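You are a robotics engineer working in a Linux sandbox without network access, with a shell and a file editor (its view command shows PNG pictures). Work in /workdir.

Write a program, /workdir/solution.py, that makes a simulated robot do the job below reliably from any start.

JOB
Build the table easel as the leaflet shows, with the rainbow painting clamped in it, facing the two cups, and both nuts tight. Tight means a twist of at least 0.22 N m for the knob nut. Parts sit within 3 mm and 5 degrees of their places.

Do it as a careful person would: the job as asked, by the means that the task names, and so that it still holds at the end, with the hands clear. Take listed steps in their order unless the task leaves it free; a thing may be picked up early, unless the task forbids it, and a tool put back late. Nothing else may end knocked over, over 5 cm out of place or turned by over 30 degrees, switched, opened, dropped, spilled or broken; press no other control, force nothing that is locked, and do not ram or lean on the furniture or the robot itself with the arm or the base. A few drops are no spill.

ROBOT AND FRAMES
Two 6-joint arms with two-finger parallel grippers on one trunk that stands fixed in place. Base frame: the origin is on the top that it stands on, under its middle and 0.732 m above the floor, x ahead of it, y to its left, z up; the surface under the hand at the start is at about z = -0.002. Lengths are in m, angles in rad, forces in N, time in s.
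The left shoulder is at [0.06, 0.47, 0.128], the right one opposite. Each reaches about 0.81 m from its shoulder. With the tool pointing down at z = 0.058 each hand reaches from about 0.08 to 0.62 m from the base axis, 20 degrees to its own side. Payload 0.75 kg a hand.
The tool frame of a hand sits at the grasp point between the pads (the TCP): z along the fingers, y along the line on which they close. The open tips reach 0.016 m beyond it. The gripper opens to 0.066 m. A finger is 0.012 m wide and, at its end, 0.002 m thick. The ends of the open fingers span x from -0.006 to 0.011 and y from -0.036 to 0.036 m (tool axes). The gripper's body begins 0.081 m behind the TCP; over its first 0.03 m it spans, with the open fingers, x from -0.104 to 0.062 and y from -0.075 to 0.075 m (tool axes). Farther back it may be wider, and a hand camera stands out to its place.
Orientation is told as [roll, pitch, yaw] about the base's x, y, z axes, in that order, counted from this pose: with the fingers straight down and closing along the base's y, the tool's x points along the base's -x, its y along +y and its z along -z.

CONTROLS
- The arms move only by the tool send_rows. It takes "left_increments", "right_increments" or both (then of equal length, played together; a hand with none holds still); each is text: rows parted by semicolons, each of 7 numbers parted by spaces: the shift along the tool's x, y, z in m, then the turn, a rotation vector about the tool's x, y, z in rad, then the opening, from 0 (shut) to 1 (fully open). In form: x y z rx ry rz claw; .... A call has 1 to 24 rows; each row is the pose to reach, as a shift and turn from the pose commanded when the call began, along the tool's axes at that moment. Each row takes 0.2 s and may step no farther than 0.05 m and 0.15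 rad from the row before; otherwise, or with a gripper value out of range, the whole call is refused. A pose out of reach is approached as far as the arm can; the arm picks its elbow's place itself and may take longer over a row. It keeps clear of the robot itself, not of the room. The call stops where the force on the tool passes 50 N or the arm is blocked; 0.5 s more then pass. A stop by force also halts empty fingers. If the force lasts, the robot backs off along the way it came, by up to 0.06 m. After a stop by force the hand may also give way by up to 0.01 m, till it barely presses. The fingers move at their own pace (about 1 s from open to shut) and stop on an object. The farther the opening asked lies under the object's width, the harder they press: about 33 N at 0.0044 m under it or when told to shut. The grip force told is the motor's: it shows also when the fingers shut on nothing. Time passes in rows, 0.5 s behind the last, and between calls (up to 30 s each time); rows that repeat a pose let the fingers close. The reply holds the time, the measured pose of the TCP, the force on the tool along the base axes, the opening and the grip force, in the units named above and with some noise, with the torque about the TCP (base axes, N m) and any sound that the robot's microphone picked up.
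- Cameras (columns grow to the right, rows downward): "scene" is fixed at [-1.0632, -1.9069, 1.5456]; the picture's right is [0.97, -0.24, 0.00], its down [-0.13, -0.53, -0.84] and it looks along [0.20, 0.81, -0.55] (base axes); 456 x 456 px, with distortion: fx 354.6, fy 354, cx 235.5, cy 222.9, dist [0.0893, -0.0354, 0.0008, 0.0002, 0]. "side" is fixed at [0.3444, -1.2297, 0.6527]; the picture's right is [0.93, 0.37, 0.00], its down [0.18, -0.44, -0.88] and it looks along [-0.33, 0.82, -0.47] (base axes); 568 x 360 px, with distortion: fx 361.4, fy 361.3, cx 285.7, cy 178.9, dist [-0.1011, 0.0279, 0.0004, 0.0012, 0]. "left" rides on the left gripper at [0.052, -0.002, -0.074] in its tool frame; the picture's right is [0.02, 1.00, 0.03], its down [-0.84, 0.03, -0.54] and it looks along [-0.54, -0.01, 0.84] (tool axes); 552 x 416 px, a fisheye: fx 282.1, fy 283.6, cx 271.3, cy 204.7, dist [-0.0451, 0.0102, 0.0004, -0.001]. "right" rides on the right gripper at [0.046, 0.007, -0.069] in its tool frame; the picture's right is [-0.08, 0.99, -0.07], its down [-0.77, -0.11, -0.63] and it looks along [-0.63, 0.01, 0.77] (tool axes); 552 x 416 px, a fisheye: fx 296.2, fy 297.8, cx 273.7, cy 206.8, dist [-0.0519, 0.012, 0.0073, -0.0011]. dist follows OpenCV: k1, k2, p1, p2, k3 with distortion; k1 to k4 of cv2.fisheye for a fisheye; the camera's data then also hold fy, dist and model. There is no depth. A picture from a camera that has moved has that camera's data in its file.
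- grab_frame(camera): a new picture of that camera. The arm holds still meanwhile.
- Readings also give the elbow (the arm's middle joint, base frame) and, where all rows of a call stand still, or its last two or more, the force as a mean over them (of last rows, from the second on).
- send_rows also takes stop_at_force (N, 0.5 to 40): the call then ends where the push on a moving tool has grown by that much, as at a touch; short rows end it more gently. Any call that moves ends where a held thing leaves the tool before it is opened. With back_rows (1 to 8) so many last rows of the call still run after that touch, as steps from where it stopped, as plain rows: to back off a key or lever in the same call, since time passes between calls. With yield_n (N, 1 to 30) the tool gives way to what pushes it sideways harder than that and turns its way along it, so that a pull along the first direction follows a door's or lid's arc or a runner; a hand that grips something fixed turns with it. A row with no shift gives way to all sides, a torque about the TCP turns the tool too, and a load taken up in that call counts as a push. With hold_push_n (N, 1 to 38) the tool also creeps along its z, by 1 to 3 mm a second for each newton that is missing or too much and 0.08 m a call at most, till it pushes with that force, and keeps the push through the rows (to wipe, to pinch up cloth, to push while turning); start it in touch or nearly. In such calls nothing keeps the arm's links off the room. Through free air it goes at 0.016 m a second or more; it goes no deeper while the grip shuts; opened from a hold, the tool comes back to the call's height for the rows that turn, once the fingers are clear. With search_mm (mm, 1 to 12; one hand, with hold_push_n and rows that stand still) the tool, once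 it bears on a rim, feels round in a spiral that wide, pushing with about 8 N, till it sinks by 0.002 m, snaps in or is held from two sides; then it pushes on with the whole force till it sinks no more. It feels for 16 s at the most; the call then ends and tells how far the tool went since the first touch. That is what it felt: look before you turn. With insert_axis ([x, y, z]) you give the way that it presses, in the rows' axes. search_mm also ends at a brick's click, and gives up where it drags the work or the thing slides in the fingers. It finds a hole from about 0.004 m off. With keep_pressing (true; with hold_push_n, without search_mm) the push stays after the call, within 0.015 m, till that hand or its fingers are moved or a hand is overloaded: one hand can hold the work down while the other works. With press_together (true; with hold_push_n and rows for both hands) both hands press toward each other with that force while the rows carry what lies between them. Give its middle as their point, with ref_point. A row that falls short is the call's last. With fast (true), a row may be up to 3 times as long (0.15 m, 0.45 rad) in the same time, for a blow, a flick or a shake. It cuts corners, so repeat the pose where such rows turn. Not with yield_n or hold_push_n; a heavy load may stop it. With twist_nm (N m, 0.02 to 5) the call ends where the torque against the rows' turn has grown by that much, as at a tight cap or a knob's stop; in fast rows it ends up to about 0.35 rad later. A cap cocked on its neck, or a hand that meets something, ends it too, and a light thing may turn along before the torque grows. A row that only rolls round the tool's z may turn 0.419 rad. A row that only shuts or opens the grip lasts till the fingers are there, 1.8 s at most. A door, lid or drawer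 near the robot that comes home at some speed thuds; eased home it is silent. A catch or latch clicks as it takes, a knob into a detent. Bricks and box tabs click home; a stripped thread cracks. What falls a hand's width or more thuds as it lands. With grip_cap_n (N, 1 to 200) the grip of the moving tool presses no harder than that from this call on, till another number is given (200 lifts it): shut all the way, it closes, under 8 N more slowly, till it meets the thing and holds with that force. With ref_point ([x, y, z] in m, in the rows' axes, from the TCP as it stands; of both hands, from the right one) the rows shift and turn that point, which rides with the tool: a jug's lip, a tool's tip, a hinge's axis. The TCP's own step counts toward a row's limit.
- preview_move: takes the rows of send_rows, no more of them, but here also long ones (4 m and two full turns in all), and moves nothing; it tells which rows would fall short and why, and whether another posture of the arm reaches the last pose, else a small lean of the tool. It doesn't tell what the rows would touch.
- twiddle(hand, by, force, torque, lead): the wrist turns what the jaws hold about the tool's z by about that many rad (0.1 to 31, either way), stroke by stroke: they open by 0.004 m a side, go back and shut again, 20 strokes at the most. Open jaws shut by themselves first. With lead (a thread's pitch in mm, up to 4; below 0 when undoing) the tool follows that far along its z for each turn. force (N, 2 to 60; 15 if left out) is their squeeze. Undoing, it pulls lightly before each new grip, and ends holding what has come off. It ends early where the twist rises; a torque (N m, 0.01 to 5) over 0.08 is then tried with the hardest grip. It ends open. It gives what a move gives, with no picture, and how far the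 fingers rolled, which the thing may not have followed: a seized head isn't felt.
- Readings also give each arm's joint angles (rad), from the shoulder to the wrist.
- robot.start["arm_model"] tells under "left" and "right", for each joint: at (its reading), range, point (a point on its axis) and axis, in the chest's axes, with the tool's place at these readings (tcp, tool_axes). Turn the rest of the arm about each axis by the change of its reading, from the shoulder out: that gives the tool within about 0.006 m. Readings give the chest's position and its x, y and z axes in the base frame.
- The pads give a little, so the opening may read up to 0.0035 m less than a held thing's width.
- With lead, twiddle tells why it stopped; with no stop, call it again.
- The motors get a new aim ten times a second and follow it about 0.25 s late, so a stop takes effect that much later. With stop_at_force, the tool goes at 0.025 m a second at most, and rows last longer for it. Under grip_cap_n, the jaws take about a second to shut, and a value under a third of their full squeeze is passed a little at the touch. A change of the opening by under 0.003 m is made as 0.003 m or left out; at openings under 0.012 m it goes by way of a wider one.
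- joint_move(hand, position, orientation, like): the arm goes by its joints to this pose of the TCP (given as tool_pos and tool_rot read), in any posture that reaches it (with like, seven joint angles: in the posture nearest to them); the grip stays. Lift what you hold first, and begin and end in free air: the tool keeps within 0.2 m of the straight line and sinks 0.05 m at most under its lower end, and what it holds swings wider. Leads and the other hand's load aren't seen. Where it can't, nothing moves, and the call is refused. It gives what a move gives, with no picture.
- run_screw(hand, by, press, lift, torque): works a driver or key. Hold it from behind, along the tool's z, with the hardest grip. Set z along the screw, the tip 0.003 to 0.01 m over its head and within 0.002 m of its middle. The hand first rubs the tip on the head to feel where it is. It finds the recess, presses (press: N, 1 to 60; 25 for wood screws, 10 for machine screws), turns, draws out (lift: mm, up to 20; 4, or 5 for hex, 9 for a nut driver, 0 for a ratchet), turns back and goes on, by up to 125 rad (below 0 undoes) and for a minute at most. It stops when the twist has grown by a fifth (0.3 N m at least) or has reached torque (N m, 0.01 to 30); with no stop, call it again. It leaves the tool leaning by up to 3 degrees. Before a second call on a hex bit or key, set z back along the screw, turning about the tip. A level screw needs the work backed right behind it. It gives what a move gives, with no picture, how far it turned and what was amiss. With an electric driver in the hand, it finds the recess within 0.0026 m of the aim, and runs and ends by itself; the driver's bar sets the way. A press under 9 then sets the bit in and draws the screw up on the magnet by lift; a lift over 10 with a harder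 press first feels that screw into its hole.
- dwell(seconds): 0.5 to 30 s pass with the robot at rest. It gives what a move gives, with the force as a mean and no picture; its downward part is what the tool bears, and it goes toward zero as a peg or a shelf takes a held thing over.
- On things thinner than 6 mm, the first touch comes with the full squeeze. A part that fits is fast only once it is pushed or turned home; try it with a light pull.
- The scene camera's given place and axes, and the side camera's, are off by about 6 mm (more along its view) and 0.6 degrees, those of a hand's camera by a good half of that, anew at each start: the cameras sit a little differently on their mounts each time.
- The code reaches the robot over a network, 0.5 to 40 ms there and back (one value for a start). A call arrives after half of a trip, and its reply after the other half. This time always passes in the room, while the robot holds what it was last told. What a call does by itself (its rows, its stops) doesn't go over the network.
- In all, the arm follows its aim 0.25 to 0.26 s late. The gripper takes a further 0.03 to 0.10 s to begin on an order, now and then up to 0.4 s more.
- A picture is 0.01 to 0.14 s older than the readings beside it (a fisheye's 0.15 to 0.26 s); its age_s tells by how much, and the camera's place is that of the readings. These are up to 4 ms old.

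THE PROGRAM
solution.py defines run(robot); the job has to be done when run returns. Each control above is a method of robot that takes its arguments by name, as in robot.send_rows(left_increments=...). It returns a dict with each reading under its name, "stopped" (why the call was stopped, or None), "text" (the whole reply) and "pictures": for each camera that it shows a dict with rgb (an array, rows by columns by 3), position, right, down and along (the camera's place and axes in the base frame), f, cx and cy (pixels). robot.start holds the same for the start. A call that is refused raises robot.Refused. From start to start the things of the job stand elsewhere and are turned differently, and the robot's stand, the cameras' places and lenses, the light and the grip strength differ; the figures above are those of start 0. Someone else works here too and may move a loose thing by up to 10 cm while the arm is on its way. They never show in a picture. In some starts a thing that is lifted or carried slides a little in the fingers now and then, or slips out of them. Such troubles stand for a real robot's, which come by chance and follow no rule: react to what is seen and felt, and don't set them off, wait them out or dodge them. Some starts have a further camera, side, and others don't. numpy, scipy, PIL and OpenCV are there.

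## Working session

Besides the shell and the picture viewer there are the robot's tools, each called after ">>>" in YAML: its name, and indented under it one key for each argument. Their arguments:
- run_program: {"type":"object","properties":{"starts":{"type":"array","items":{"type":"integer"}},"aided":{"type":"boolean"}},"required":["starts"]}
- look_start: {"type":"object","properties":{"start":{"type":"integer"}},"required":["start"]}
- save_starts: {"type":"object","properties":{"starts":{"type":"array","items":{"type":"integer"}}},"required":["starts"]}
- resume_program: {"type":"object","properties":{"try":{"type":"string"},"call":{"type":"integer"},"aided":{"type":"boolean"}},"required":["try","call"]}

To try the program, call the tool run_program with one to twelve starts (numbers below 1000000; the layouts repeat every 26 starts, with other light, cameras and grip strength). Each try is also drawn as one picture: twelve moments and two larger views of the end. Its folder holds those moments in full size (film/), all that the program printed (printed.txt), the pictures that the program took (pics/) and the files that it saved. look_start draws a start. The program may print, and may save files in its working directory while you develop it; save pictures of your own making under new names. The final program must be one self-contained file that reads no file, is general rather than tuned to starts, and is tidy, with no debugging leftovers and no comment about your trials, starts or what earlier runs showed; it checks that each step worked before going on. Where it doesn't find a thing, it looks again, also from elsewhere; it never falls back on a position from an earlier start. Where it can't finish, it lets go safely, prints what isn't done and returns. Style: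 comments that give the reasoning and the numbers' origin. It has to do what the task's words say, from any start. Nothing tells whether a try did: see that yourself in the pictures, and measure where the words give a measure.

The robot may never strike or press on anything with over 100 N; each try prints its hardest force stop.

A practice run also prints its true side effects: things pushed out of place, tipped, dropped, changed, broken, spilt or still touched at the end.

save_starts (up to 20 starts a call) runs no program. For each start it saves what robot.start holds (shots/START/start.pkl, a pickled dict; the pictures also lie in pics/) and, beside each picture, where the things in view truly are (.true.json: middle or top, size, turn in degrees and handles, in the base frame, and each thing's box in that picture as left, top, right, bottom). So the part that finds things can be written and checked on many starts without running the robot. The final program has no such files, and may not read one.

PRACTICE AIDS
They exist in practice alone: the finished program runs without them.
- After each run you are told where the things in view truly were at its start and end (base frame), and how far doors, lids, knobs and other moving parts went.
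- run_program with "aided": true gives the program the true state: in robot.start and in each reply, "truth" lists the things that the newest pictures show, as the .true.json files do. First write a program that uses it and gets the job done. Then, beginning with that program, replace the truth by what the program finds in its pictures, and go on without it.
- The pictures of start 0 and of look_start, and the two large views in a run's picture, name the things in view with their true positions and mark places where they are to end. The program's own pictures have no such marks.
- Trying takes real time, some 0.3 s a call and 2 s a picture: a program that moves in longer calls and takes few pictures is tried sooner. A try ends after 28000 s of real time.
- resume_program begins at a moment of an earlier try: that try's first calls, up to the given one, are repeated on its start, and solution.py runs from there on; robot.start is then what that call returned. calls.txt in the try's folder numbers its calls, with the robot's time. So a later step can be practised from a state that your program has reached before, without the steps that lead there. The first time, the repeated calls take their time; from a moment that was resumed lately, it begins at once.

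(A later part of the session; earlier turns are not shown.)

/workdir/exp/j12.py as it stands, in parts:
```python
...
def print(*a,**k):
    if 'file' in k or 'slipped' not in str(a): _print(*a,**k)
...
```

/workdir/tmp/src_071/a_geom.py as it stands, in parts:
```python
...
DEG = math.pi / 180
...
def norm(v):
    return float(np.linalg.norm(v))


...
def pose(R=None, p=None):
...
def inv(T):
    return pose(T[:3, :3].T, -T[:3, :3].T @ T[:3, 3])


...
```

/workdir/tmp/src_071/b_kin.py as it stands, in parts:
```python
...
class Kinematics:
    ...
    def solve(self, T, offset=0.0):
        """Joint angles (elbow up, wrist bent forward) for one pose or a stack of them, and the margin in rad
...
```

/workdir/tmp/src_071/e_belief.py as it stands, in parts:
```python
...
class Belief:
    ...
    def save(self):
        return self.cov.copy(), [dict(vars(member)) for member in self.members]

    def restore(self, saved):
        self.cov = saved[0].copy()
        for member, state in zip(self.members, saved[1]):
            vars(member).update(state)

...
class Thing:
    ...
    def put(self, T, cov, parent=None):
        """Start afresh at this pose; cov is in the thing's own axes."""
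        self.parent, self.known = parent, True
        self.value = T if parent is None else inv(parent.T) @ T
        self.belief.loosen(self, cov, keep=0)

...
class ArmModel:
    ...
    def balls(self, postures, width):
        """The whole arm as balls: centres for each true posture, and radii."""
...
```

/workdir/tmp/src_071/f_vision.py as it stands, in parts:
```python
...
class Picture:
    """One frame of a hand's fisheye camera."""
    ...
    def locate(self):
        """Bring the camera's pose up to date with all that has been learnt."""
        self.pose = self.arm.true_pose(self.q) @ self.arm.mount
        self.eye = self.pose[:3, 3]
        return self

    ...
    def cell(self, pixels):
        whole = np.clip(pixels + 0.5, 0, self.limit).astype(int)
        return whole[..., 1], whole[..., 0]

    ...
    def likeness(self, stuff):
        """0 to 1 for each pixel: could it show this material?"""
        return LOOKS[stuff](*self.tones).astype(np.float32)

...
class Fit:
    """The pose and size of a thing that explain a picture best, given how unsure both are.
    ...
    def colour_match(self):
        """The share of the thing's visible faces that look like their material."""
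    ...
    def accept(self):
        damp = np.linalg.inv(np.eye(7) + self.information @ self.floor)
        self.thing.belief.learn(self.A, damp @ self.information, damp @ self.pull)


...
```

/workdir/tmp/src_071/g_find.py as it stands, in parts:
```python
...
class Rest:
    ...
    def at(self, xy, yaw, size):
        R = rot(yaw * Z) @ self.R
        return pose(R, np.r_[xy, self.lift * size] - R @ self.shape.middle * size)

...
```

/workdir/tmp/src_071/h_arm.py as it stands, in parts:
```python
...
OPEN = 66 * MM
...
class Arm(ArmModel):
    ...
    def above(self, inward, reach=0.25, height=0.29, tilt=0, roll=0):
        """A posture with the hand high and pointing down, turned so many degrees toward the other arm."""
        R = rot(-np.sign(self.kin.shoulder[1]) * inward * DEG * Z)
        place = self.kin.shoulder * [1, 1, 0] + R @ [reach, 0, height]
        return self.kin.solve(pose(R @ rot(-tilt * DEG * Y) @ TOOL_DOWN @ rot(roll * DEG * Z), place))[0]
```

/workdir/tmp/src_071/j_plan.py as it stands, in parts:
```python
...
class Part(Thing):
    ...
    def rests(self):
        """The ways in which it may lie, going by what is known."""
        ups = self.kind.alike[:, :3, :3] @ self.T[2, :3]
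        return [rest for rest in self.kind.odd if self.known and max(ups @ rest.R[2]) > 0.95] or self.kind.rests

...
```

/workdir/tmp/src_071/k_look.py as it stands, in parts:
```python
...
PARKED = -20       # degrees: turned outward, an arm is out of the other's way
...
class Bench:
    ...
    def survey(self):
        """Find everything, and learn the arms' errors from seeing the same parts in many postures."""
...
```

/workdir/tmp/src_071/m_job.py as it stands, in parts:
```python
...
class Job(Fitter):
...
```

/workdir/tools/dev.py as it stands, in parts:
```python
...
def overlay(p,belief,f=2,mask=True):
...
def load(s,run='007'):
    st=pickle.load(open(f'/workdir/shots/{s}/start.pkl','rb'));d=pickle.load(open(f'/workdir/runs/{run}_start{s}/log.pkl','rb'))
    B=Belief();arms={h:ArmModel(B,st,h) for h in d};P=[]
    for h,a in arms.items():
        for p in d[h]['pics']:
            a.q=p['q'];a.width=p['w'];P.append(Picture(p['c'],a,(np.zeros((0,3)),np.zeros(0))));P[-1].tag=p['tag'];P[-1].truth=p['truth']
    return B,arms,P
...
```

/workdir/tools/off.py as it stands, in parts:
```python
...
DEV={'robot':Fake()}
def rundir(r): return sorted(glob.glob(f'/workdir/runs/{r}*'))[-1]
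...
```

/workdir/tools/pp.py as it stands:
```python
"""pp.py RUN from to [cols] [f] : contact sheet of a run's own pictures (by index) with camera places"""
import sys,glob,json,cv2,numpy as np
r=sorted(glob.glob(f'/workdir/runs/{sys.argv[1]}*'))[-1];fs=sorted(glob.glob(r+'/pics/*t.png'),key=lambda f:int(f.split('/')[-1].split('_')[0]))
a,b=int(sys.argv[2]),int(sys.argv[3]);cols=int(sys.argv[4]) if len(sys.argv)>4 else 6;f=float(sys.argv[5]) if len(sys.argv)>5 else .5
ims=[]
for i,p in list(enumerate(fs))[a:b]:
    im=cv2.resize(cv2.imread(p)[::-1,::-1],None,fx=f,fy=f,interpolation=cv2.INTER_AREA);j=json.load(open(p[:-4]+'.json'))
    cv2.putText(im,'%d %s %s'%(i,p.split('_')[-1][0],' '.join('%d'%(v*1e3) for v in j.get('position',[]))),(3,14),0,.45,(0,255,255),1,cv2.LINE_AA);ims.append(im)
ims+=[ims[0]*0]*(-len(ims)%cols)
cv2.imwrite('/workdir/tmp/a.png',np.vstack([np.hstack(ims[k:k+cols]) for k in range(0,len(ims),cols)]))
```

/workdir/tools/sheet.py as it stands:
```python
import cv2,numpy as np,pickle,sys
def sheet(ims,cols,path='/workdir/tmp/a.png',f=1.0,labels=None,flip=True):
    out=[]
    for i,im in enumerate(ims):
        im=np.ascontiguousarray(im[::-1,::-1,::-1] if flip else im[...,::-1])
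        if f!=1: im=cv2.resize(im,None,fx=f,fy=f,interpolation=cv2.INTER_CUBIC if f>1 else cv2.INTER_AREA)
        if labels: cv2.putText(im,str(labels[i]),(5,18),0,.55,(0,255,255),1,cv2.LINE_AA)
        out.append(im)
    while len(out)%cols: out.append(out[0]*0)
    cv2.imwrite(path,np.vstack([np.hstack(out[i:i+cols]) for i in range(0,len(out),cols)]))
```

```bash
cd /workdir && cat src/f_vision.py; grep -n "PAINTING" -A4 src/d_parts.py; cat tools/hooks.py
```

```text
# ----------------------------------------------------------------------------
# Pictures, and fitting a shape's edges to them
# ----------------------------------------------------------------------------

def sample(image, pixels):
    flat = pixels.reshape(-1, pixels.shape[-2], 2).astype(np.float32)
    values = cv2.remap(image, flat, None, cv2.INTER_LINEAR, borderMode=cv2.BORDER_REPLICATE)
    return values.reshape(pixels.shape[:-1] + image.shape[2:])


def ramp(value, zero, one):
    return np.clip((value - zero) / (one - zero), 0, 1)


# The materials by brightness, red over green and green over blue (see Picture.tones). The ramps end at
# the extremes measured on lit and shaded faces, and begin about half way to the nearest other material.
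LOOKS = {
    WOOD: lambda light, rg, gb: ramp(rg + gb, 0.12, 0.24) * ramp(rg, 0.55, 0.45) * ramp(light, -1.1, -0.75),
    BROWN: lambda light, rg, gb: ramp(rg, -0.01, 0.08) * ramp(rg, 0.5, 0.38) * ramp(light, -0.15, -0.35),
    RED: lambda light, rg, gb: ramp(rg - 0.5 * gb, 0.17, 0.32),
    BLACK: lambda light, rg, gb: ramp(light, -0.35, -0.6) * ramp(abs(rg), 0.2, 0.1) * ramp(gb, 0.25, 0.12),
    STEEL: lambda light, rg, gb: ramp(abs(rg), 0.2, 0.1) * ramp(abs(gb + 0.04), 0.28, 0.17),
    YELLOW: lambda light, rg, gb: ramp(gb, 0.25, 0.42),
    BLUE: lambda light, rg, gb: ramp(np.minimum(gb, rg + gb), -0.2, -0.35),
    MIRROR: lambda light, rg, gb: ramp(abs(rg - 0.07), 0.25, 0.17) * ramp(abs(gb - 0.07), 0.38, 0.28),
    PALE: lambda light, rg, gb: ramp(abs(rg - 0.02), 0.18, 0.1) * ramp(abs(gb), 0.3, 0.18) * ramp(light, -1.0, -0.7),
    GLARE: lambda light, rg, gb: np.full(light.shape, 0.7),
}
GRAZING = 0.45      # a top seen at less than this sine mirrors the room, whatever it is made of
RIM = 1.03      # rad from the lens's axis; beyond it the corners are black


class Picture:
    """One frame of a hand's fisheye camera."""

    def __init__(self, data, arm, other_balls):
        self.arm, self.q, self.width, self.other_balls = arm, arm.q, arm.width, other_balls
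        self.rgb = np.asarray(data["rgb"], np.float32)
        self.focal, self.centre = np.array([data["f"], data["fy"]]), np.array([data["cx"], data["cy"]])
        self.bend = np.r_[np.asarray(data["dist"])[::-1], 1]
        self.limit = np.array(self.rgb.shape[1::-1]) - 1

    def locate(self):
        """Bring the camera's pose up to date with all that has been learnt."""
        self.pose = self.arm.true_pose(self.q) @ self.arm.mount
        self.eye = self.pose[:3, 3]
        return self

    def lens(self, points):
        """Pixels of points given in the camera's axes."""
        off = np.maximum(np.hypot(points[..., 0], points[..., 1]), 1e-9)
        angle = np.minimum(np.arctan2(off, points[..., 2]), 1.5)
        return self.centre + self.focal * points[..., :2] * (angle * np.polyval(self.bend, angle ** 2) / off)[..., None]

    def project(self, points):
        return self.lens(apply(inv(self.pose), points))

    def rays(self, pixels):
        flat = (pixels - self.centre) / self.focal
        angle = bent = np.maximum(np.linalg.norm(flat, axis=-1), 1e-9)
        for _ in range(5):
            angle = bent / np.polyval(self.bend, angle ** 2)
        return np.c_[flat * (np.sin(angle) / bent)[:, None], np.cos(angle)] @ self.pose[:3, :3].T

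    def cell(self, pixels):
        whole = np.clip(pixels + 0.5, 0, self.limit).astype(int)
        return whole[..., 1], whole[..., 0]

    @cached_property
    def sight(self):
        """How far each pixel sees before the robot itself, or the lens's rim, is in the way."""
        depth = np.zeros(self.rgb.shape[:2], np.float32)
        cv2.circle(depth, self.centre.astype(int), int(RIM * self.focal[0]), 9, -1)
        depth[:3] = depth[-3:] = depth[:, :3] = depth[:, -3:] = 0
        centres, radii = self.other_balls
        far = np.linalg.norm(centres - self.eye, axis=1)
        arm = np.full_like(depth, 9)
        for i in np.argsort(-far):
            size = self.focal[0] * math.asin(min(1, radii[i] / far[i]))
            cv2.circle(arm, self.project(centres[i]).astype(int), int(1.1 * size + 3), far[i] - radii[i], -1)
        steps = np.linspace(0, len(FINGER) - 1, 13)
        z, *sides = [np.interp(steps, np.arange(len(FINGER)), column) for column in FINGER.T]
        for sign in (-1, 1):
            rings = np.stack([np.c_[x, sign * (y + self.width / 2), z] for x in sides[:2] for y in sides[2:]], 1)
            pixels = self.lens(apply(inv(self.arm.mount), rings)).astype(np.int32)
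            for i in range(len(steps) - 1):
                hull = cv2.convexHull(pixels[i:i + 2].reshape(-1, 2))
                cv2.fillConvexPoly(arm, hull, 0)
                cv2.polylines(arm, [hull], True, 0, 8)
        return np.minimum(depth, arm)

    def shows(self, points):
        return np.linalg.norm(points - self.eye, axis=-1) < self.sight[self.cell(self.project(points))]

    @cached_property
    def tones(self):
        """Logs of brightness, red over green and green over blue, each against the bare table."""
        logs = np.log(cv2.GaussianBlur(self.rgb, (0, 0), 0.8) + 6) - self.arm.tint
        light = logs.max(2)
        light -= np.percentile(light[self.sight > 1], 75) if (self.sight > 1).any() else 0
        return light, logs[..., 0] - logs[..., 1], logs[..., 1] - logs[..., 2]

    @lru_cache(18)
    def likeness(self, stuff):
        """0 to 1 for each pixel: could it show this material?"""
        return LOOKS[stuff](*self.tones).astype(np.float32)

    @cached_property
    def ink(self):
        """0 to 1 for each pixel: is it darker or more coloured than the white round it?"""
        white = np.log(cv2.GaussianBlur(self.rgb.min(2), (0, 0), 1.2) + 6)
        return ramp(cv2.morphologyEx(white, cv2.MORPH_CLOSE, np.ones((61, 61))) - white, 0.12, 0.35)

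    @cached_property
    def edges(self):
        """Thinned edge pixels, and the direction across each."""
        smooth = cv2.GaussianBlur(16 * np.sqrt(self.rgb), (0, 0), 0.9)
        gx, gy = cv2.Sobel(smooth, -1, 1, 0), cv2.Sobel(smooth, -1, 0, 1)
        across = 0.5 * np.arctan2(2 * (gx * gy).sum(2), (gx * gx - gy * gy).sum(2))
        size = np.sqrt((gx * gx + gy * gy).sum(2))
        thin = cv2.Canny(*[(size * f(across)).astype(np.int16) for f in (np.cos, np.sin)], 22, 40, L2gradient=True)
        return thin > 0, across

    @lru_cache(18)
    def edge_distance(self, stuff):
        """For 12 directions: how far is the next edge that has this material on that side?"""
        thin, across = self.edges
        pixels = np.argwhere(thin & (self.sight > 0))[:, ::-1]
        across, maps = across[self.cell(pixels)], []
        for angle in np.arange(12) * math.pi / 6:
            beside = self.likeness(stuff)[self.cell(pixels + 2.2 * np.array([math.cos(angle), math.sin(angle)]))]
            blank = np.ones(thin.shape, np.uint8)
            blank[self.cell(pixels[(abs(np.cos(across - angle)) > 0.88) & (beside > 0.3)])] = 0
            maps.append((4 * np.minimum(cv2.distanceTransform(blank, cv2.DIST_L2, 3), 63)).astype(np.uint8))
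        return np.array(maps)      # in quarter pixels


class Outline:
    """Points on those edges of a body that a picture should show."""

    def __init__(self, picture, body, others):
        self.picture, shape = picture, body.shape
        facing = (shape.faces * (body.local(picture.eye) - shape.points)[:, None]).sum(2) > 0
        crease = facing.all(1) & ((shape.faces[:, 0] * shape.faces[:, 1]).sum(1) < 0.6)
        k = np.flatnonzero((facing.sum(1) == 1) | crease)
        k = k[picture.shows(body.world(shape.points[k]))]
        cells = (picture.project(body.world(shape.points[k])) / 3).astype(int)     # one point in 3 pixels
        k = k[np.unique(cells @ [2000, 2] + crease[k], return_index=True)[1]]
        self.points, self.along, self.side = shape.points[k], shape.along[k], np.ones(len(k))
        self.place(body)
        to = body.world(self.points) - picture.eye
        far = np.linalg.norm(to, axis=1)
        rays = [unit(to)] + [picture.rays(self.pixels + step * self.normals) for step in (1.8, -1.8)]
        depth, stuff, normal, sunk, which = [a.reshape(3, len(k), *a.shape[1:])
                                             for a in cast([body] + others, picture.eye, np.vstack(rays))]
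        # Each normal is made to point at the body's own outer face. A crease counts only if both faces show.
        miss = abs(np.minimum(depth[1:], 9) - far)
        own = np.einsum("snk,nfk->snf", normal[1:], shape.faces[k] @ body.T[:3, :3].T).max(2) > 0.5
        own = (which[1:] == 0) & (own | (miss < 0.02 * far) & ~crease[k])
        miss = np.where(own, miss + sunk[1:] - 0.01 * crease[k] * normal[1:, :, 2], 9)
        inner = miss.argmin(0)
        keep = (depth[0] > far - 0.4 * MM) & np.where(crease[k], own.all(0), own.any(0))
        # With the same material on both sides, or a mirror on one, an edge may be too faint to find. The table is pale.
        stuff[stuff == NOTHING] = PALE
        alike = stuff[1] == stuff[2]
        stuff[(normal[..., 2] > 0.5) & ((normal * rays).sum(2) > -GRAZING)] = GLARE
        self.stuff = stuff[1 + inner, np.arange(len(k))][keep]
        self.faint = (alike[keep] | np.isin(self.stuff, (MIRROR, GLARE))) & (sunk[1] == sunk[2])[keep]
        self.points, self.along, self.side = self.points[keep], self.along[keep], (1 - 2 * inner)[keep]
        self.place(body)

    def place(self, body):
        """Pixels, normals, and how a shift, turn or growth of the body moves each point along its normal."""
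        view = inv(self.picture.pose) @ body.T
        points = self.points * body.size
        self.pixels = self.picture.lens(apply(view, points))
        slope = np.stack([self.picture.lens(apply(view, points + 1e-5 * e)) - self.pixels for e in np.eye(3)], 2) / 1e-5
        self.tangents = unit(np.einsum("nij,nj->ni", slope, self.along))
        self.normals = self.tangents[:, ::-1] * [-1, 1] * self.side[:, None]
        pull = np.einsum("ni,nij->nj", self.normals, slope)
        self.J = np.c_[pull, np.cross(points, pull), (pull * self.points).sum(1)]

    def worth(self, root):
        """Each point's share in fixing the pose, so that a rail's ends and holes count as much as its sides."""
        J = self.J @ root * np.where(self.faint, 0.4, 1)[:, None]
        share = np.sqrt(np.einsum("ni,ij,nj->n", J, np.linalg.inv(J.T @ J + 4 * np.eye(7)), J)) + 1e-9
        return share / share.sum()

    def search(self, reach):
        """Offset to the likeliest edge along each normal, and a weight from 0 to 1."""
        steps = np.arange(-reach - 2, reach + 2.01, 0.5)
        line = self.pixels[:, None] + self.normals[:, None] * steps[:, None]
        profile = np.mean([sample(self.picture.rgb, line + a * self.tangents[:, None]) for a in (-1, 0, 1)], 0)
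        slope = 2 * np.linalg.norm(ndimage.gaussian_filter1d(profile, 1.3, axis=1, order=1), axis=2)
        fits = np.zeros(slope.shape)
        for stuff in set(self.stuff):
            some = self.stuff == stuff
            fits[some] = sample(self.picture.likeness(stuff), line[some] + 2 * self.normals[some, None])
        contrast = slope * np.sqrt(150 / (profile.max(2) + 10))
        weight = contrast ** 2 / (contrast ** 2 + 14 ** 2) * (0.15 + 0.85 * fits)
        peak = (slope[:, 1:-1] > slope[:, 2:]) & (slope[:, 1:-1] >= slope[:, :-2])
        score = peak * (weight * contrast ** 0.3 * np.exp(-0.5 * (steps / reach) ** 2))[:, 1:-1]
        i, j = np.arange(len(score)), score.argmax(1) + 1
        before, at, after = slope[i, j - 1], slope[i, j], slope[i, j + 1]
        offset = steps[j] + 0.25 * (before - after) / np.minimum(before - 2 * at + after, -1e-6)
        # Blur acts on light, not on its coded value, so edges seem 0.2 pixels off toward their dark side.
        offset += 0.2 * np.sign((profile[i, j + 1] - profile[i, j - 1]).sum(1))
        return np.where(peak.any(1), offset, 0), weight[i, j] * peak.any(1)


class Fit:
    """The pose and size of a thing that explain a picture best, given how unsure both are.

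    quality is the share of its outline that was found, from 0 to 1; count is the number of edge points.
    """

    def __init__(self, picture, thing):
        picture.arm.assume(picture.q)
        self.picture, self.thing, belief = picture.locate(), thing, thing.belief
        arm, self.start, self.others = picture.arm, thing.body, belief.bodies(but=[thing])
        camera = arm.jacobian(picture.q) + belief.row((arm.bracket, twists(picture.pose)))
        self.A = np.vstack([twists(inv(thing.T)) @ (thing.jacobian() - camera), belief.row((thing.growth, [[1.0]]))])
        # Errors of the shapes and the lens are common to all points of a fit and don't average out.
        self.floor = np.pad(spread(0.12, 0.1, shift(*thing.shape.middle)), (0, 1)) + np.diag([0] * 6 + [0.002 ** 2])
        self.root = np.linalg.cholesky(self.A @ belief.cov @ self.A.T + self.floor)
        self.quality, self.x = 0.0, np.zeros(7)       # x: the change of pose, in standard deviations
        outline = Outline(picture, self.start, self.others)
        self.count = len(outline.points)
        if self.count >= 12:
            doubt = np.percentile(np.linalg.norm(outline.J @ self.root, axis=1), 85)
            if doubt > 1.2:
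                self.sweep(outline, doubt)
            self.refine()

    def body(self):
        step = self.root @ self.x
        return Body(self.start.shape, self.start.T @ small(step), self.start.size + step[6])

    def sweep(self, outline, doubt):
        """Random search: keep the best poses, scatter ever more closely about them."""
        random = np.random.default_rng(0)
        k = np.searchsorted(np.cumsum(outline.worth(self.root)), (np.arange(100) + 0.5) / 100)
        view = inv(self.picture.pose) @ self.start.T
        J = outline.J[k] @ self.root
        n = int(np.clip(150 * doubt, 300, 3000))
        guesses = random.normal(size=(n, 7)) * 1.4 * np.linspace(0, 1, n)[:, None] ** 0.4
        for blur in np.geomspace(np.clip(doubt / 2.5, 1.5, 8), 1.2, 3 if doubt < 4 else 6):
            steps = guesses @ self.root.T
            R = (view[:3, :3] @ rots(steps[:, 3:6])).transpose(0, 2, 1)
            sizes = self.start.size + steps[:, 6, None, None]
            points = outline.points[k] @ R * sizes + apply(view, steps[:, None, :3])
            pixels = self.picture.lens(points)
            tangents = (self.picture.lens(points + 1e-4 * outline.along[k] @ R) - pixels) * outline.side[k, None]
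            ways = np.round(np.arctan2(tangents[..., 0], -tangents[..., 1]) * 6 / math.pi).astype(int) % 12
            rows, columns = self.picture.cell(pixels)
            far = np.zeros(ways.shape)
            for stuff in set(outline.stuff[k]):
                some = outline.stuff[k] == stuff
                far[:, some] = self.picture.edge_distance(stuff)[ways[:, some], rows[:, some], columns[:, some]] / 4
            found = np.where(self.picture.sight[rows, columns] > 0, 1 / (1 + (far / blur) ** 2), 0.3)
            best = guesses[np.argsort(0.004 * (guesses ** 2).sum(1) - found.mean(1))[:20]]
            scatter = np.linalg.cholesky(np.linalg.inv(4 * np.eye(7) + J.T @ J / (len(k) * (0.45 * blur) ** 2)))
            guesses = np.vstack([best, np.repeat(best, 20, 0) + random.normal(size=(400, 7)) @ scatter.T])
        self.x = best[0]

    def refine(self):
        for reach in (4, 3, 2.5, 1.5):
            if reach in (4, 2.5):
                outline = Outline(self.picture, self.body(), self.others)
            outline.place(self.body())
            self.count = len(outline.points)
            if self.count < 12:
                return
            offset, seen = outline.search(reach)
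            J = outline.J @ self.root
            target = offset + J @ self.x
            for _ in range(4):
                # Edges scatter by about 0.4 pixels, but neighbours err alike: count each as 0.8.
                stray = 3 * (target - J @ self.x) / reach
                weight = seen * np.where(outline.faint, 0.3, 1) / (1 + stray ** 2) / 0.8 ** 2
                self.x = np.linalg.solve(J.T * weight @ J + np.eye(7), J.T * weight @ target)
        self.information, self.pull = outline.J.T * weight @ outline.J, outline.J.T * weight @ target
        found = ramp(seen, 0.1, 0.35) * ramp(abs(target - J @ self.x), 1.5, 0.7)
        worth = outline.worth(np.diag([0.01] * 3 + [0.1] * 3 + [0])) * np.where(outline.faint, 0.3 + 0.7 * found, 1)
        self.quality, self.outline = float(found @ worth / worth.sum()), outline

    def colour_match(self):
        """The share of the thing's visible faces that look like their material."""
        picture, body = self.picture, self.body()
        points = body.world(np.random.default_rng(0).uniform(body.shape.low, body.shape.high, (400, 3)))
        pixels, rays = picture.project(points), unit(points - picture.eye)
        depth, stuff, normal, sunk, which = cast([body] + self.others, picture.eye, rays)
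        shown = (which == 0) & ~sunk & (depth < picture.sight[picture.cell(pixels)])
        shown &= (normal * rays).sum(1) < -GRAZING
        weight = shown * np.maximum(normal[:, 2], 0.25)      # side faces may lie in deep shade
        alike = sum(picture.likeness(s)[picture.cell(pixels)] @ (weight * (stuff == s)) for s in set(stuff[shown]))
        return (alike + 0.5) / (weight.sum() + 0.5)

    def accept(self):
        damp = np.linalg.inv(np.eye(7) + self.information @ self.floor)
        self.thing.belief.learn(self.A, damp @ self.information, damp @ self.pull)


def learn_camera(arm, pictures):
    """Take the table's colour, and the camera's place against the fingers, from pictures with the hand open."""
    picture, belief = pictures[0].locate(), arm.belief
    grey = np.median([p.rgb.mean(2) for p in pictures], 0).astype(np.float32)
    share = np.linspace(0.12, 0.88, 14)[:, None, None]
    ends = np.concatenate([(FINGER_EDGES[:, ::sign] + picture.width / 2 * Y) * [1, sign, 1] for sign in (1, -1)])
    points = (ends[:, 0] + share * (ends[:, 1] - ends[:, 0])).reshape(-1, 3)
    along = np.tile(unit(ends[:, 1] - ends[:, 0]), (len(share), 1))

    def pixels(x, ahead=0.0):
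        return picture.lens(apply(inv(arm.mount @ small(x)), points + ahead * along))

    x = np.zeros(6)
    for reach in (36, 24, 14, 8, 4, 3):
        normals = unit(pixels(x, 1e-4) - pixels(x))[:, ::-1] * [-1, 1]
        steps = np.arange(-reach, reach + 0.01, 0.25)
        profile = sample(grey, pixels(x)[:, None] + normals[:, None] * steps[:, None])
        J = np.column_stack([((pixels(x + 1e-5 * e) - pixels(x)) * normals).sum(1) / 1e-5 for e in np.eye(6)])
        target = steps[ndimage.gaussian_filter1d(profile, 4, axis=1, order=1).argmax(1)] + J @ x
        for _ in range(5):
            weight = 1 / (1 + (6 * (target - J @ x) / reach) ** 2) / 2.0 ** 2
            x = np.linalg.solve(J.T * weight @ J + np.diag(arm.bracket.sigma ** -2), J.T * weight @ target)
    belief.learn(belief.row((arm.bracket, np.eye(6))), J.T * weight @ J, J.T * weight @ target)

    # The bare table is most of what is seen looking down.
    grid = np.mgrid[0:picture.limit[0]:6, 0:picture.limit[1]:6].reshape(2, -1).T
    below = [p.rgb[p.cell(grid)][(p.locate().rays(grid)[:, 2] < -0.7) & (p.sight[p.cell(grid)] > 1)] for p in pictures]
    logs = np.log(np.vstack(below) + 6)
    logs = logs[logs.min(1) > np.median(logs.min(1))]
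    arm.tint = np.median(logs - logs.mean(1, keepdims=True), 0)
36:PAINTING = Shape([box(63.5, 7.8, 51, BLACK), box(63.5, (7.8, 8), 51, PALE), box(63.5, (-8, -7.8), (34, 51), BLACK)]
37-                 + [box(x, (-8, -7.8), (-51, 34), hue)
38-                    for x, hue in (((-63.5, -21), YELLOW), ((-21, 25), RED), ((25, 63.5), BLUE))])
39-CLAMP_BAR = Shape([box(84, (-40, 14), (0, 12), RED), box(30, (-40, -35), (-10, 0), RED)], slots(11, 8, (0, 12)))
40-HEAD_RAIL = Shape([box(80, 13, 6, WOOD)], [rod((x, 0, 0), [(-6, 4.3), (6, 4.3)]) for x in POSTS])
# ---- development hooks (not part of the final program)
import resource,pickle,os,sys,time,traceback,io
np.set_printoptions(precision=2,suppress=True,linewidth=200)
DEV=dict(calls=0,pic=0,t0=time.time(),log=None,truth={},pending=None,clock=0)
def LOG(*a,level=1):
    if DEV['log'] is None: DEV['log']=open('log.txt','w')
    print('%d|%4d'%(level,DEV['calls']),*a,file=DEV['log'],flush=True)
    if level==0: print(*a)
class Proxy:
    def __init__(s,r): s.r=r;s.start=r.start;s.Refused=r.Refused
    def __getattr__(s,n):
        def f(**k):
            DEV['calls']+=1;o=getattr(s.r,n)(**k);DEV['reply']=o if 'left_width' in o else DEV.get('reply');DEV['clock']=o.get('clock',DEV['clock'])
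            if n=='grab_frame': DEV['truth']=o.get('truth') or []
            elif n!='preview_move':
                x=[l for l in o['text'].split('\n') if 'joints allow' not in l and not l.startswith(('left_','right_','chest','clock','truth','stops so far')) and l.strip()]
                if x: LOG('SAID',n,x,o['stopped'])
            return o
        return f
def _globals():
    G={id(v):k for k,v in globals().items() if isinstance(v,Shape)};G.update({id(v):'KINDS[%r]'%k for k,v in KINDS.items()});return G
def snapshot(obj,path):
    G=_globals()
    class P(pickle.Pickler):
        def persistent_id(s,o):
            if isinstance(o,Proxy): return 'DEV["robot"]'
            if isinstance(o,type) and globals().get(o.__name__) is o: return o.__name__
            return G.get(id(o))
    P(open(path,'wb')).dump(obj)
def unsnap(path):
    class U(pickle.Unpickler):
        def persistent_load(s,k): return eval(k)
    return U(open(path,'rb')).load()
def flush_pic():
    """Save the last picture with the state after it was used."""
    if DEV['pending']:
        n,p,tr=DEV['pending'];DEV['pending']=None;job=DEV['job'];rgb,g=p.rgb,job.ground
        p=copy.copy(p);p.rgb,job.ground=rgb.astype(np.uint8),None
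        for k in('sight','tones','ink','edges'): vars(p).pop(k,None)
        snapshot((p,job,tr),'st/p%03d.pkl'%n);job.ground=g
_pic,_call=Arm.picture,Arm.call
def picture(s):
    flush_pic();p=_pic(s);DEV['pic']+=1;LOG('PIC',DEV['pic'],s.side);DEV['pending']=(DEV['pic'],p,DEV['truth']);return p
def call(s,*a,**k): flush_pic();return _call(s,*a,**k)
Arm.picture,Arm.call=picture,call
def mark(name):
    job=DEV['job'];flush_pic();job.ground.chart.pictures=[]
    snapshot((job,DEV['calls'],DEV['pic']),'st/c%04d.pkl'%DEV['calls']);LOG('MARK',name,'real',round(time.time()-DEV['t0']),'cpu',round(time.process_time()),'clock',DEV['clock'],'rss',resource.getrusage(0).ru_maxrss//1024)
def begin(robot):
    os.makedirs('st',exist_ok=True);DEV['robot']=Proxy(robot);DEV['reply']=robot.start
    if RESUME and robot.start.get('clock',1)>0: DEV['job'],DEV['calls'],DEV['pic']=min(map(unsnap,RESUME),key=lambda s:sum(norm(a.q-a.kin.from_reading(robot.start[a.side+'_joint angles'])) for a in s[0].arms))
    else: DEV['job']=Job(DEV['robot'])
    return DEV['job']
RESUME=None
MARK=mark
NAMES={'base':'easel base','peg':'ledge peg','painting':'rainbow painting','nut':'knob nut','cup':'steel cup'}
def TRUE(seat):
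    """True offset (easel axes, mm) of the seat's part from its place, and its tilt, where the truth shows it."""
    for t in DEV['truth']:
        if t['name']=='easel base': DEV['base']=t
    b=DEV.get('base');c=[t for t in DEV['truth'] if t['name']==NAMES.get(seat.kind.name,seat.kind.name)]
    if not b or not c: return ''
    s=b['size'][0]/.2;R=rot(b['yaw']*DEG*Z);o=[((np.array(t['centre'])-b['centre'])@R+BASE.middle*s-apply(seat.local,seat.kind.shape.middle)*s)*1e3 for t in c]
    k=np.argmin([norm(v) for v in o]);return 'TRUE %s tilt %s'%(o[k].round(1),c[k].get('tilt'))

# Tries run side by side in little memory: one at a time does the survey's large computation.
import fcntl,ctypes
_choose,_view=choose,Bench.view
def choose(thing,c,pictures,**k):
    if len(pictures)>10 and not DEV.get('lock'): DEV['lock']=open('/workdir/tmp/lock%d'%(os.getpid()%2),'w');fcntl.flock(DEV['lock'],fcntl.LOCK_EX)
    return _choose(thing,c,pictures,**k)
def view(s,*a,**k):
    if DEV.get('lock'):
        flush_pic()
        for p in s.ground.chart.pictures: vars(p).clear()
        Picture.likeness.cache_clear();Picture.edge_distance.cache_clear();DEV.pop('lock').close()
    ctypes.CDLL('libc.so.6').malloc_trim(0);return _view(s,*a,**k)
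Bench.view=view

def TR(name): return [(t['centre'],t['yaw'],t.get('tilt')) for t in DEV['reply'].get('truth') or [] if name in t['name']]
```

>>> save_starts:
  starts: [403,405]

```text
shots/403: start.pkl, pics/000_scene.true.json, pics/000_right.true.json, pics/000_left.true.json, pics/000_side.true.json
shots/405: start.pkl, pics/000_scene.true.json, pics/000_right.true.json, pics/000_left.true.json, pics/000_side.true.json
```

```bash
cd /workdir && sed -n '/^class Thing/,$p' src/e_belief.py; cat runs/071_start405/pics/821_left.json; ls runs/071_start405/pics/*t.png | xargs -n1 basename | sort -n | head -32 | tr '\n' ' '
```

```text
class Thing:
    """A rigid thing. Its pose is kept against its parent: the table (None), a hand or a seat."""

    def __init__(self, belief, name, shape, growth=None):
        self.belief, self.name, self.shape = belief, name, shape
        self.growth = growth or belief.growth
        self.parent, self.value, self.known = None, np.eye(4), False
        belief.enrol(self, 6)
        belief.things.append(self)

    def correct(self, step):
        self.value = self.value @ small(step)

    @property
    def T(self):
        return self.value if self.parent is None else self.parent.T @ self.value

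    @property
    def body(self):
        return Body(self.shape, self.T, 1 + self.growth.value[0])

    def jacobian(self):
        J = self.belief.row((self, twists(self.T)))
        return J if self.parent is None else J + self.parent.jacobian()

    def put(self, T, cov, parent=None):
        """Start afresh at this pose; cov is in the thing's own axes."""
        self.parent, self.known = parent, True
        self.value = T if parent is None else inv(parent.T) @ T
        self.belief.loosen(self, cov, keep=0)

    def relabel(self, same):
        """Count the thing's axes anew, after a turn that leaves it the same."""
        cov, J = self.belief.cov, twists(inv(same))
        cov[self.index] = J @ cov[self.index]
        cov[:, self.index] = cov[:, self.index] @ J.T
        self.value = self.value @ same

    def level(self, T=None):
        """A frame at the thing's middle with the table's axes, told in the thing's own."""
        return pose((self.T if T is None else T)[:3, :3].T, self.shape.middle)

    def may_have_moved(self, mm, degrees):
        """A loose thing slides on the table, a held one between the pads; a fitted one may shift any way."""
        if self.parent is None:
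            doubt = spread((mm, mm, 0), (0, 0, degrees), self.level())
        elif isinstance(self.parent, ArmModel):
            doubt = spread((mm, 0, mm), (degrees / 6, degrees, degrees / 10), inv(self.value) @ shift(*PAD))
        else:
            doubt = spread(mm / 2, degrees / 2, self.level())
        self.belief.loosen(self, doubt)


class ArmModel:
    """Where an arm truly is, given what its motors read."""

    def __init__(self, belief, start, side):
        self.belief, self.side = belief, side
        self.kin = Kinematics(start["arm_model"][side], np.array(start["chest position"]))
        # Most of the "2 to 6 degrees" is a steady offset of each joint, largest at the wrist.
        self.offset = Numbers(belief, [0.025, 0.02, 0.02, 0.06, 0.04, 0.07])
        self.sag = Numbers(belief, [0, 0.02, 0.03, 0.03, 0.03, 0])       # rad per m of lever under gravity
        self.foot = Numbers(belief, [1.5 * MM] * 3 + [0.004, 0.004, 0])
        self.bracket = Numbers(belief, [3 * MM] * 3 + [0.004] * 3)
        self.drift = Numbers(belief, [0.001] * 3 + [0.002] * 3)          # the rest; it changes with posture
        self.tick = Numbers(belief, [0.0006] * 6)                        # readings come in steps of 0.0015 rad
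        self.q = self.drift.q = self.kin.from_reading(start[side + "_joint angles"])
        self.width = start[side + "_width"]
        camera = start["pictures"][side]
        axes = Rotation.from_matrix(np.column_stack([camera["right"], camera["down"], camera["along"]]))
        read = pose(from_rpy(start[side + "_tool_rot"]), start[side + "_tool_pos"])
        self.told_mount = inv(read) @ pose(axes.as_matrix(), camera["position"])

    @property
    def mount(self):
        return self.told_mount @ self.bracket.T

    @property
    def root(self):
        shoulder = shift(*self.kin.shoulder)
        return self.belief.stand.T @ shoulder @ self.foot.T @ inv(shoulder)

    def levers(self, q):
        """Each joint's lever to a weight in the hand."""
        J = self.kin.joint_twists(q)
        return -J[2] - np.cross(J[3:].T, apply(self.kin.forward(q), -0.1 * Z))[:, 2]

    def error(self, q):
        return self.offset.value + self.sag.value * self.levers(q) + self.drift.value + self.tick.value

    def true_pose(self, q):
        return self.root @ self.kin.forward(q + self.error(q))

    @property
    def T(self):
        return self.true_pose(self.q)

    @property
    def posture(self):
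        return self.q + self.error(self.q)

    def postures(self, T):
        """True joint angles for true poses, and their margin to the limits."""
        return self.kin.solve(inv(self.root) @ T, self.offset.value)

    def jacobian(self, q=None):
        q = self.q if q is None else q
        J = self.kin.joint_twists(q + self.error(q))
        return self.belief.row((self.belief.stand, np.eye(6)), (self.foot, twists(shift(*self.kin.shoulder))),
                               (self.offset, J), (self.sag, J * self.levers(q)), (self.drift, J), (self.tick, J))

    def assume(self, q):
        """Forget as much of the passing errors as going to this reading changes."""
        for numbers, keep in ((self.tick, 1.0 * (abs(q - self.drift.q) < 5e-4)),
                              (self.drift, math.exp(-norm(q - self.drift.q) / 0.7))):
            numbers.value = numbers.value * keep
            self.belief.loosen(numbers, np.diag((1 - keep ** 2) * numbers.sigma ** 2), keep)
        self.drift.q = q

    def hand_balls(self, width):
        finger = FINGER_BALLS + [0, width / 2, 0, 0]
        camera = np.r_[apply(self.mount, -0.009 * Z), 0.013]
        return np.vstack([finger, finger * [1, -1, 1, 1], HAND_BALLS, camera])

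    def balls(self, postures, width):
        """The whole arm as balls: centres for each true posture, and radii."""
        T, elbow, wrist, _ = self.kin.chain(np.atleast_2d(postures))
        hand = self.hand_balls(width)
        along = np.linspace(0, 0.9, 8)[:, None]
        centres = [hand[:, :3] @ T[:, :3, :3].transpose(0, 2, 1) + T[:, None, :3, 3]]
        centres += [elbow[:, None] + along * (end - elbow)[:, None] for end in (wrist, self.kin.shoulder)]
        return apply(self.root, np.concatenate(centres, 1)), np.r_[hand[:, 3], [0.038] * 8, [0.06] * 8]
{"position": [0.5951, 0.4275, 0.2038], "right": [0.3009, -0.7153, -0.6308], "down": [-0.8544, -0.496, 0.1548], "along": [-0.4236, 0.4923, -0.7604], "f": 307.7, "cx": 276.5, "cy": 216.8, "fy": 309.2, "dist": [-0.0393, 0.0131, 0.0011, -0.0007], "model": "fisheye", "age_s": 0.196}000_left.png 000_right.png 008_left.png 010_left.png 012_left.png 015_left.png 017_left.png 019_left.png 022_left.png 024_left.png 027_left.png 029_right.png 031_right.png 034_right.png 036_right.png 038_right.png 041_right.png 043_right.png 046_right.png 048_right.png 052_left.png 055_left.png 059_left.png 063_left.png 067_right.png 069_right.png 072_right.png 076_right.png 078_right.png 082_left.png 085_left.png 088_left.png 
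```

```bash
cd /workdir && cat > tools/replay.py <<'EOF'
"""Replay the survey of a FINAL run offline from its pics: job,P=replay('071_start405',405); P(i) = Picture number i (pp.py numbering)"""
from off import *
import json,off
def replay(run,start,survey=True):
    fs=sorted(glob.glob(rundir(run)+'/pics/*t.png'),key=lambda f:int(f.split('/')[-1].split('_')[0]))
    r=DEV['robot'];r.start=pickle.load(open(f'/workdir/shots/{start}/start.pkl','rb'));job=Job(r);n=[2]
    def P(i,width=OPEN):
        d=json.load(open(fs[i][:-4]+'.json'));d['rgb']=cv2.imread(fs[i])[...,::-1]
        arm=job.arms['right' in fs[i]]
        T=pose(Rotation.from_matrix(np.column_stack([d['right'],d['down'],d['along']])).as_matrix(),d['position'])@inv(arm.told_mount)
        arm.q=arm.kin.solve(T)[0];arm.width=width;arm.other.q=arm.other.above(PARKED)
        c,rr=arm.other.balls(arm.other.posture,OPEN)
        return Picture(d,arm,(c[0],rr)).locate()
    def nxt(*a,**k): n[0]+=1;return P(n[0]-1)
    for a in job.arms: a.picture=nxt
    job.park=job.go=lambda *a:None;job.view=nxt;job.n=n
    if survey: job.survey()
    return job,P
EOF
cat tools/dev.py | head -12; cat > tmp/w2.py <<'EOF'
from replay import *
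off.LOG=lambda *a,level=1: print(*a) if 'painting' in a or level<2 else None
job,P=replay('071_start405',405)
print(job.belief.size,[(p.name,p.known) for p in job.parts if not p.known])
pt=[p for p in job.parts if p.name=='painting'][0]
ims=[]
for i in (4,5,9,37,38,39,52,57):
    p=P(i);s=job.belief.save();R=pt.kind.rests[0];R.put(pt,R.at([0.463,0.213],91*DEG,job.belief.size),4,4)
    f=Fit(p,pt);print(i,f.count,round(f.quality,2),round(f.colour_match(),2),norm(f.x).round(1))
    if f.count>12:
        f.accept();o=f.outline;c=p.cell(o.pixels+2*o.normals)
        for st in set(o.stuff): print('    ',st,(o.stuff==st).sum(),[np.percentile(t[c][o.stuff==st],[20,50,80]).round(2) for t in p.tones],p.likeness(st)[c][o.stuff==st].mean().round(2))
    ims.append(overlay(p.locate(),job.belief,.7,mask=False));job.belief.restore(s)
sheet(ims,4)
EOF
time tools/py tmp/w2.py
```

```text
import sys,glob,pickle,time;sys.path.insert(0,'/workdir/tools')
for _f in sorted(glob.glob('/workdir/src/*.py')): exec(compile(open(_f).read(),_f,'exec'))
VERB=0
def LOG(*a,level=1):
    if VERB: print(*a)
def MARK(*a): pass
def TRUE(*a): return ''
from sheet import sheet
from truth import truth
np.set_printoptions(precision=2,suppress=True,linewidth=220)
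SHAPES={'easel base':BASE,'upright':UPRIGHT,'foot rail':FOOT_RAIL,'ledge peg':PEG,'ledge':LEDGE,'rainbow painting':PAINTING,'clamp bar':CLAMP_BAR,'head rail':HEAD_RAIL,'knob nut':NUT,'steel cup':CUP}
def scale_of(T): return np.mean([t['size'][0]*1e3/n for t in T for k,n in(('easel base',200),('ledge',168),('head rail',160)) if t['name']==k]+[t['size'][2]*1e3/254 for t in T if t['name']=='upright'])Traceback (most recent call last):
  File "/workdir/tmp/w2.py", line 3, in <module>
    job,P=replay('071_start405',405)
          ~~~~~~^^^^^^^^^^^^^^^^^^^^
  File "/workdir/tools/replay.py", line 17, in replay
    if survey: job.survey()
               ~~~~~~~~~~^^
  File "/workdir/src/k_look.py", line 140, in survey
    if not choose(self.base, sorted(candidates, key=lambda c: -c[0])[:8], pictures, mm=30):
           ~~~~~~^^^^^^^^^^^^^^^^^^^^^^^^^^^^^^^^^^^^^^^^^^^^^^^^^^^^^^^^^^^^^^^^^^^^^^^^^
  File "/workdir/src/g_find.py", line 137, in choose
    LOG(thing.name, "cand", round(float(_), 2), (apply(T, thing.shape.middle) * 1e3).round(), round(heading(T[:3, :3] @ rest.R[0]) / DEG), round(quality, 2), level=2)
    ~~~^^^^^^^^^^^^^^^^^^^^^^^^^^^^^^^^^^^^^^^^^^^^^^^^^^^^^^^^^^^^^^^^^^^^^^^^^^^^^^^^^^^^^^^^^^^^^^^^^^^^^^^^^^^^^^^^^^^^^^^^^^^^^^^^^^^^^^^^^^^^^^^^^^^^^^^^^^^^^^^
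  File "/workdir/tmp/w2.py", line 2, in <lambda>
    off.LOG=lambda *a,level=1: print(*a) if 'painting' in a or level<2 else None
                                            ^^^^^^^^^^^^^^^
ValueError: The truth value of an array with more than one element is ambiguous. Use a.any() or a.all()

real	0m3.278s
user	0m3.195s
sys	0m0.092s
```

View /workdir/tmp/a.png

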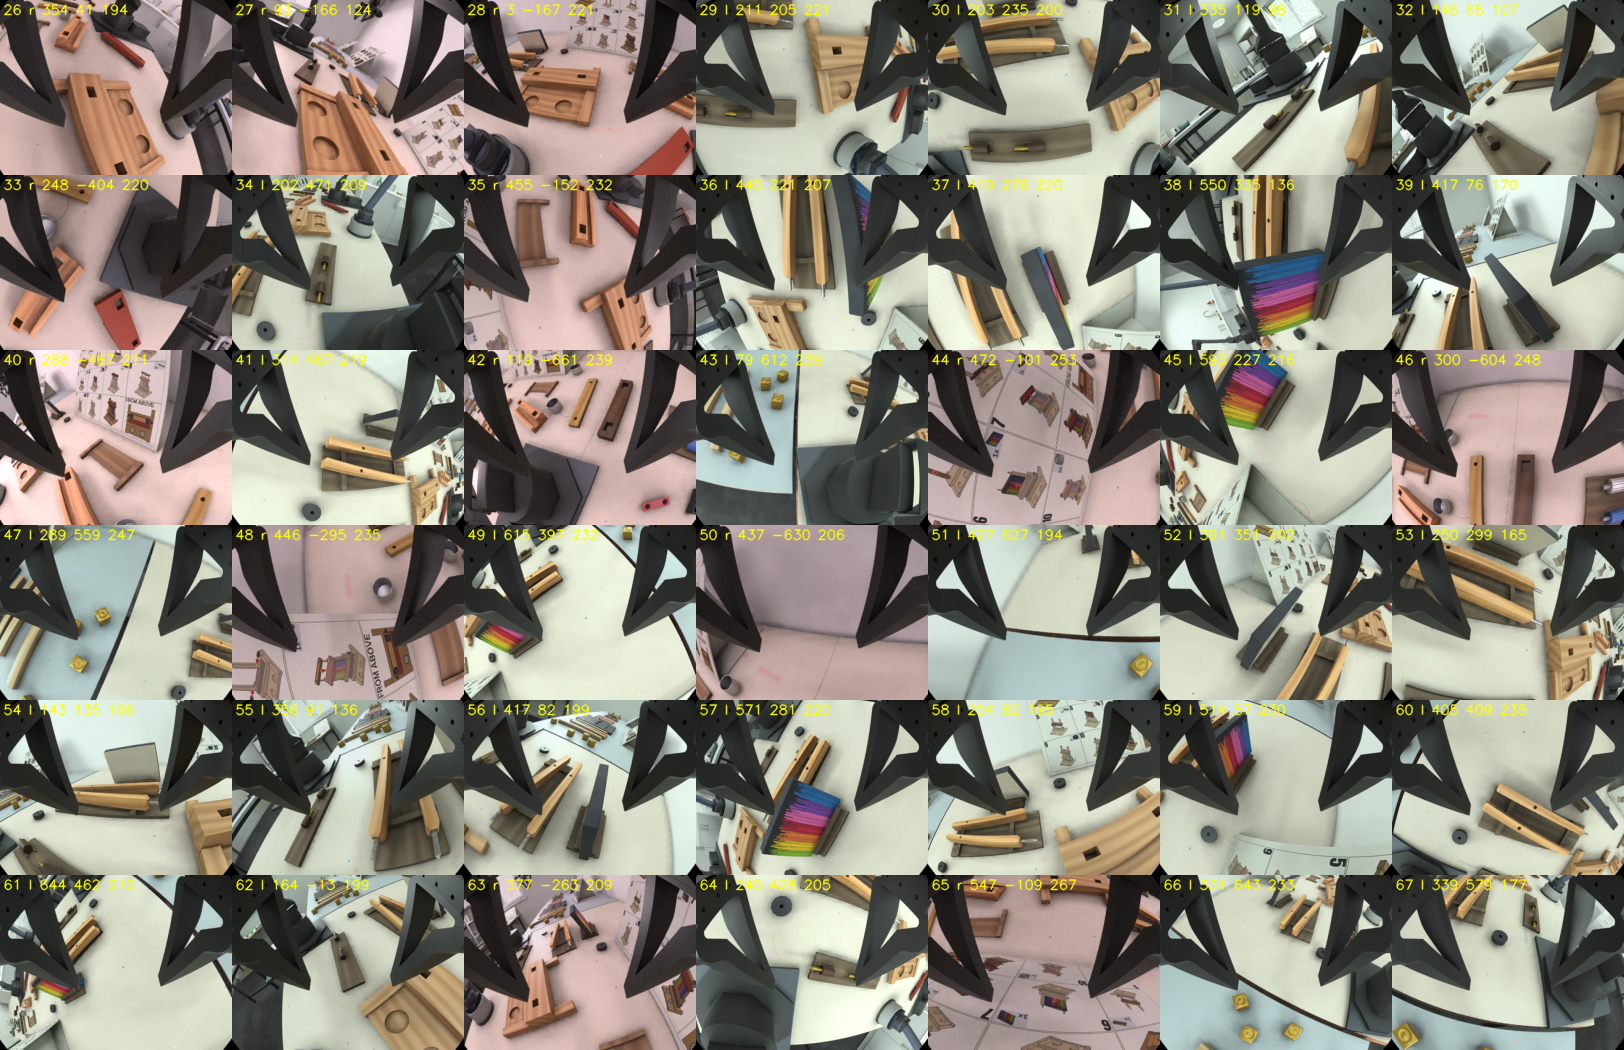

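```bash
cd /workdir && sed -i "s/'painting' in a or/'painting' in str(a) or/" tmp/w2.py && time tools/py tmp/w2.py
```

```text
leaflet [0.82] [ 0.48 -0.15 -1.71  1.05]
leaflet [0.32] [ 0.65  0.98 -1.51  0.96]
painting cand 0.71 [480. 203.  56.] -89 0.27
painting cand 0.69 [480. 200.  56.] 89 0.82
painting cand 0.66 [ 280. -738.   56.] -97 0.02
painting cand 0.66 [330. 793.  56.] -8 -0.18
painting cand 0.55 [ 268. -760.   10.] 85 0.3
painting cand 0.55 [ 410. -285.   10.] 85 0.41
painting cand 0.55 [ 273. -752.   26.] -97 0.2
painting cand 0.53 [ 268. -757.   26.] 85 0.29
painting cand 0.36 [ 290. -545.   10.] 174 0.03
painting cand 0.34 [ 58. 655.  10.] -97 -0.11
  fit painting 0.1 49 0.11 0.7
  fit painting 3 45 0.43 2.2
1.0412874932737672 []Traceback (most recent call last):
  File "/workdir/tmp/w2.py", line 9, in <module>
    f=Fit(p,pt);print(i,f.count,round(f.quality,2),round(f.colour_match(),2),norm(f.x).round(1))
                                                                             ^^^^^^^^^^^^^^^
AttributeError: 'float' object has no attribute 'round'

real	1m4.122s
user	1m3.441s
sys	0m0.636s
```

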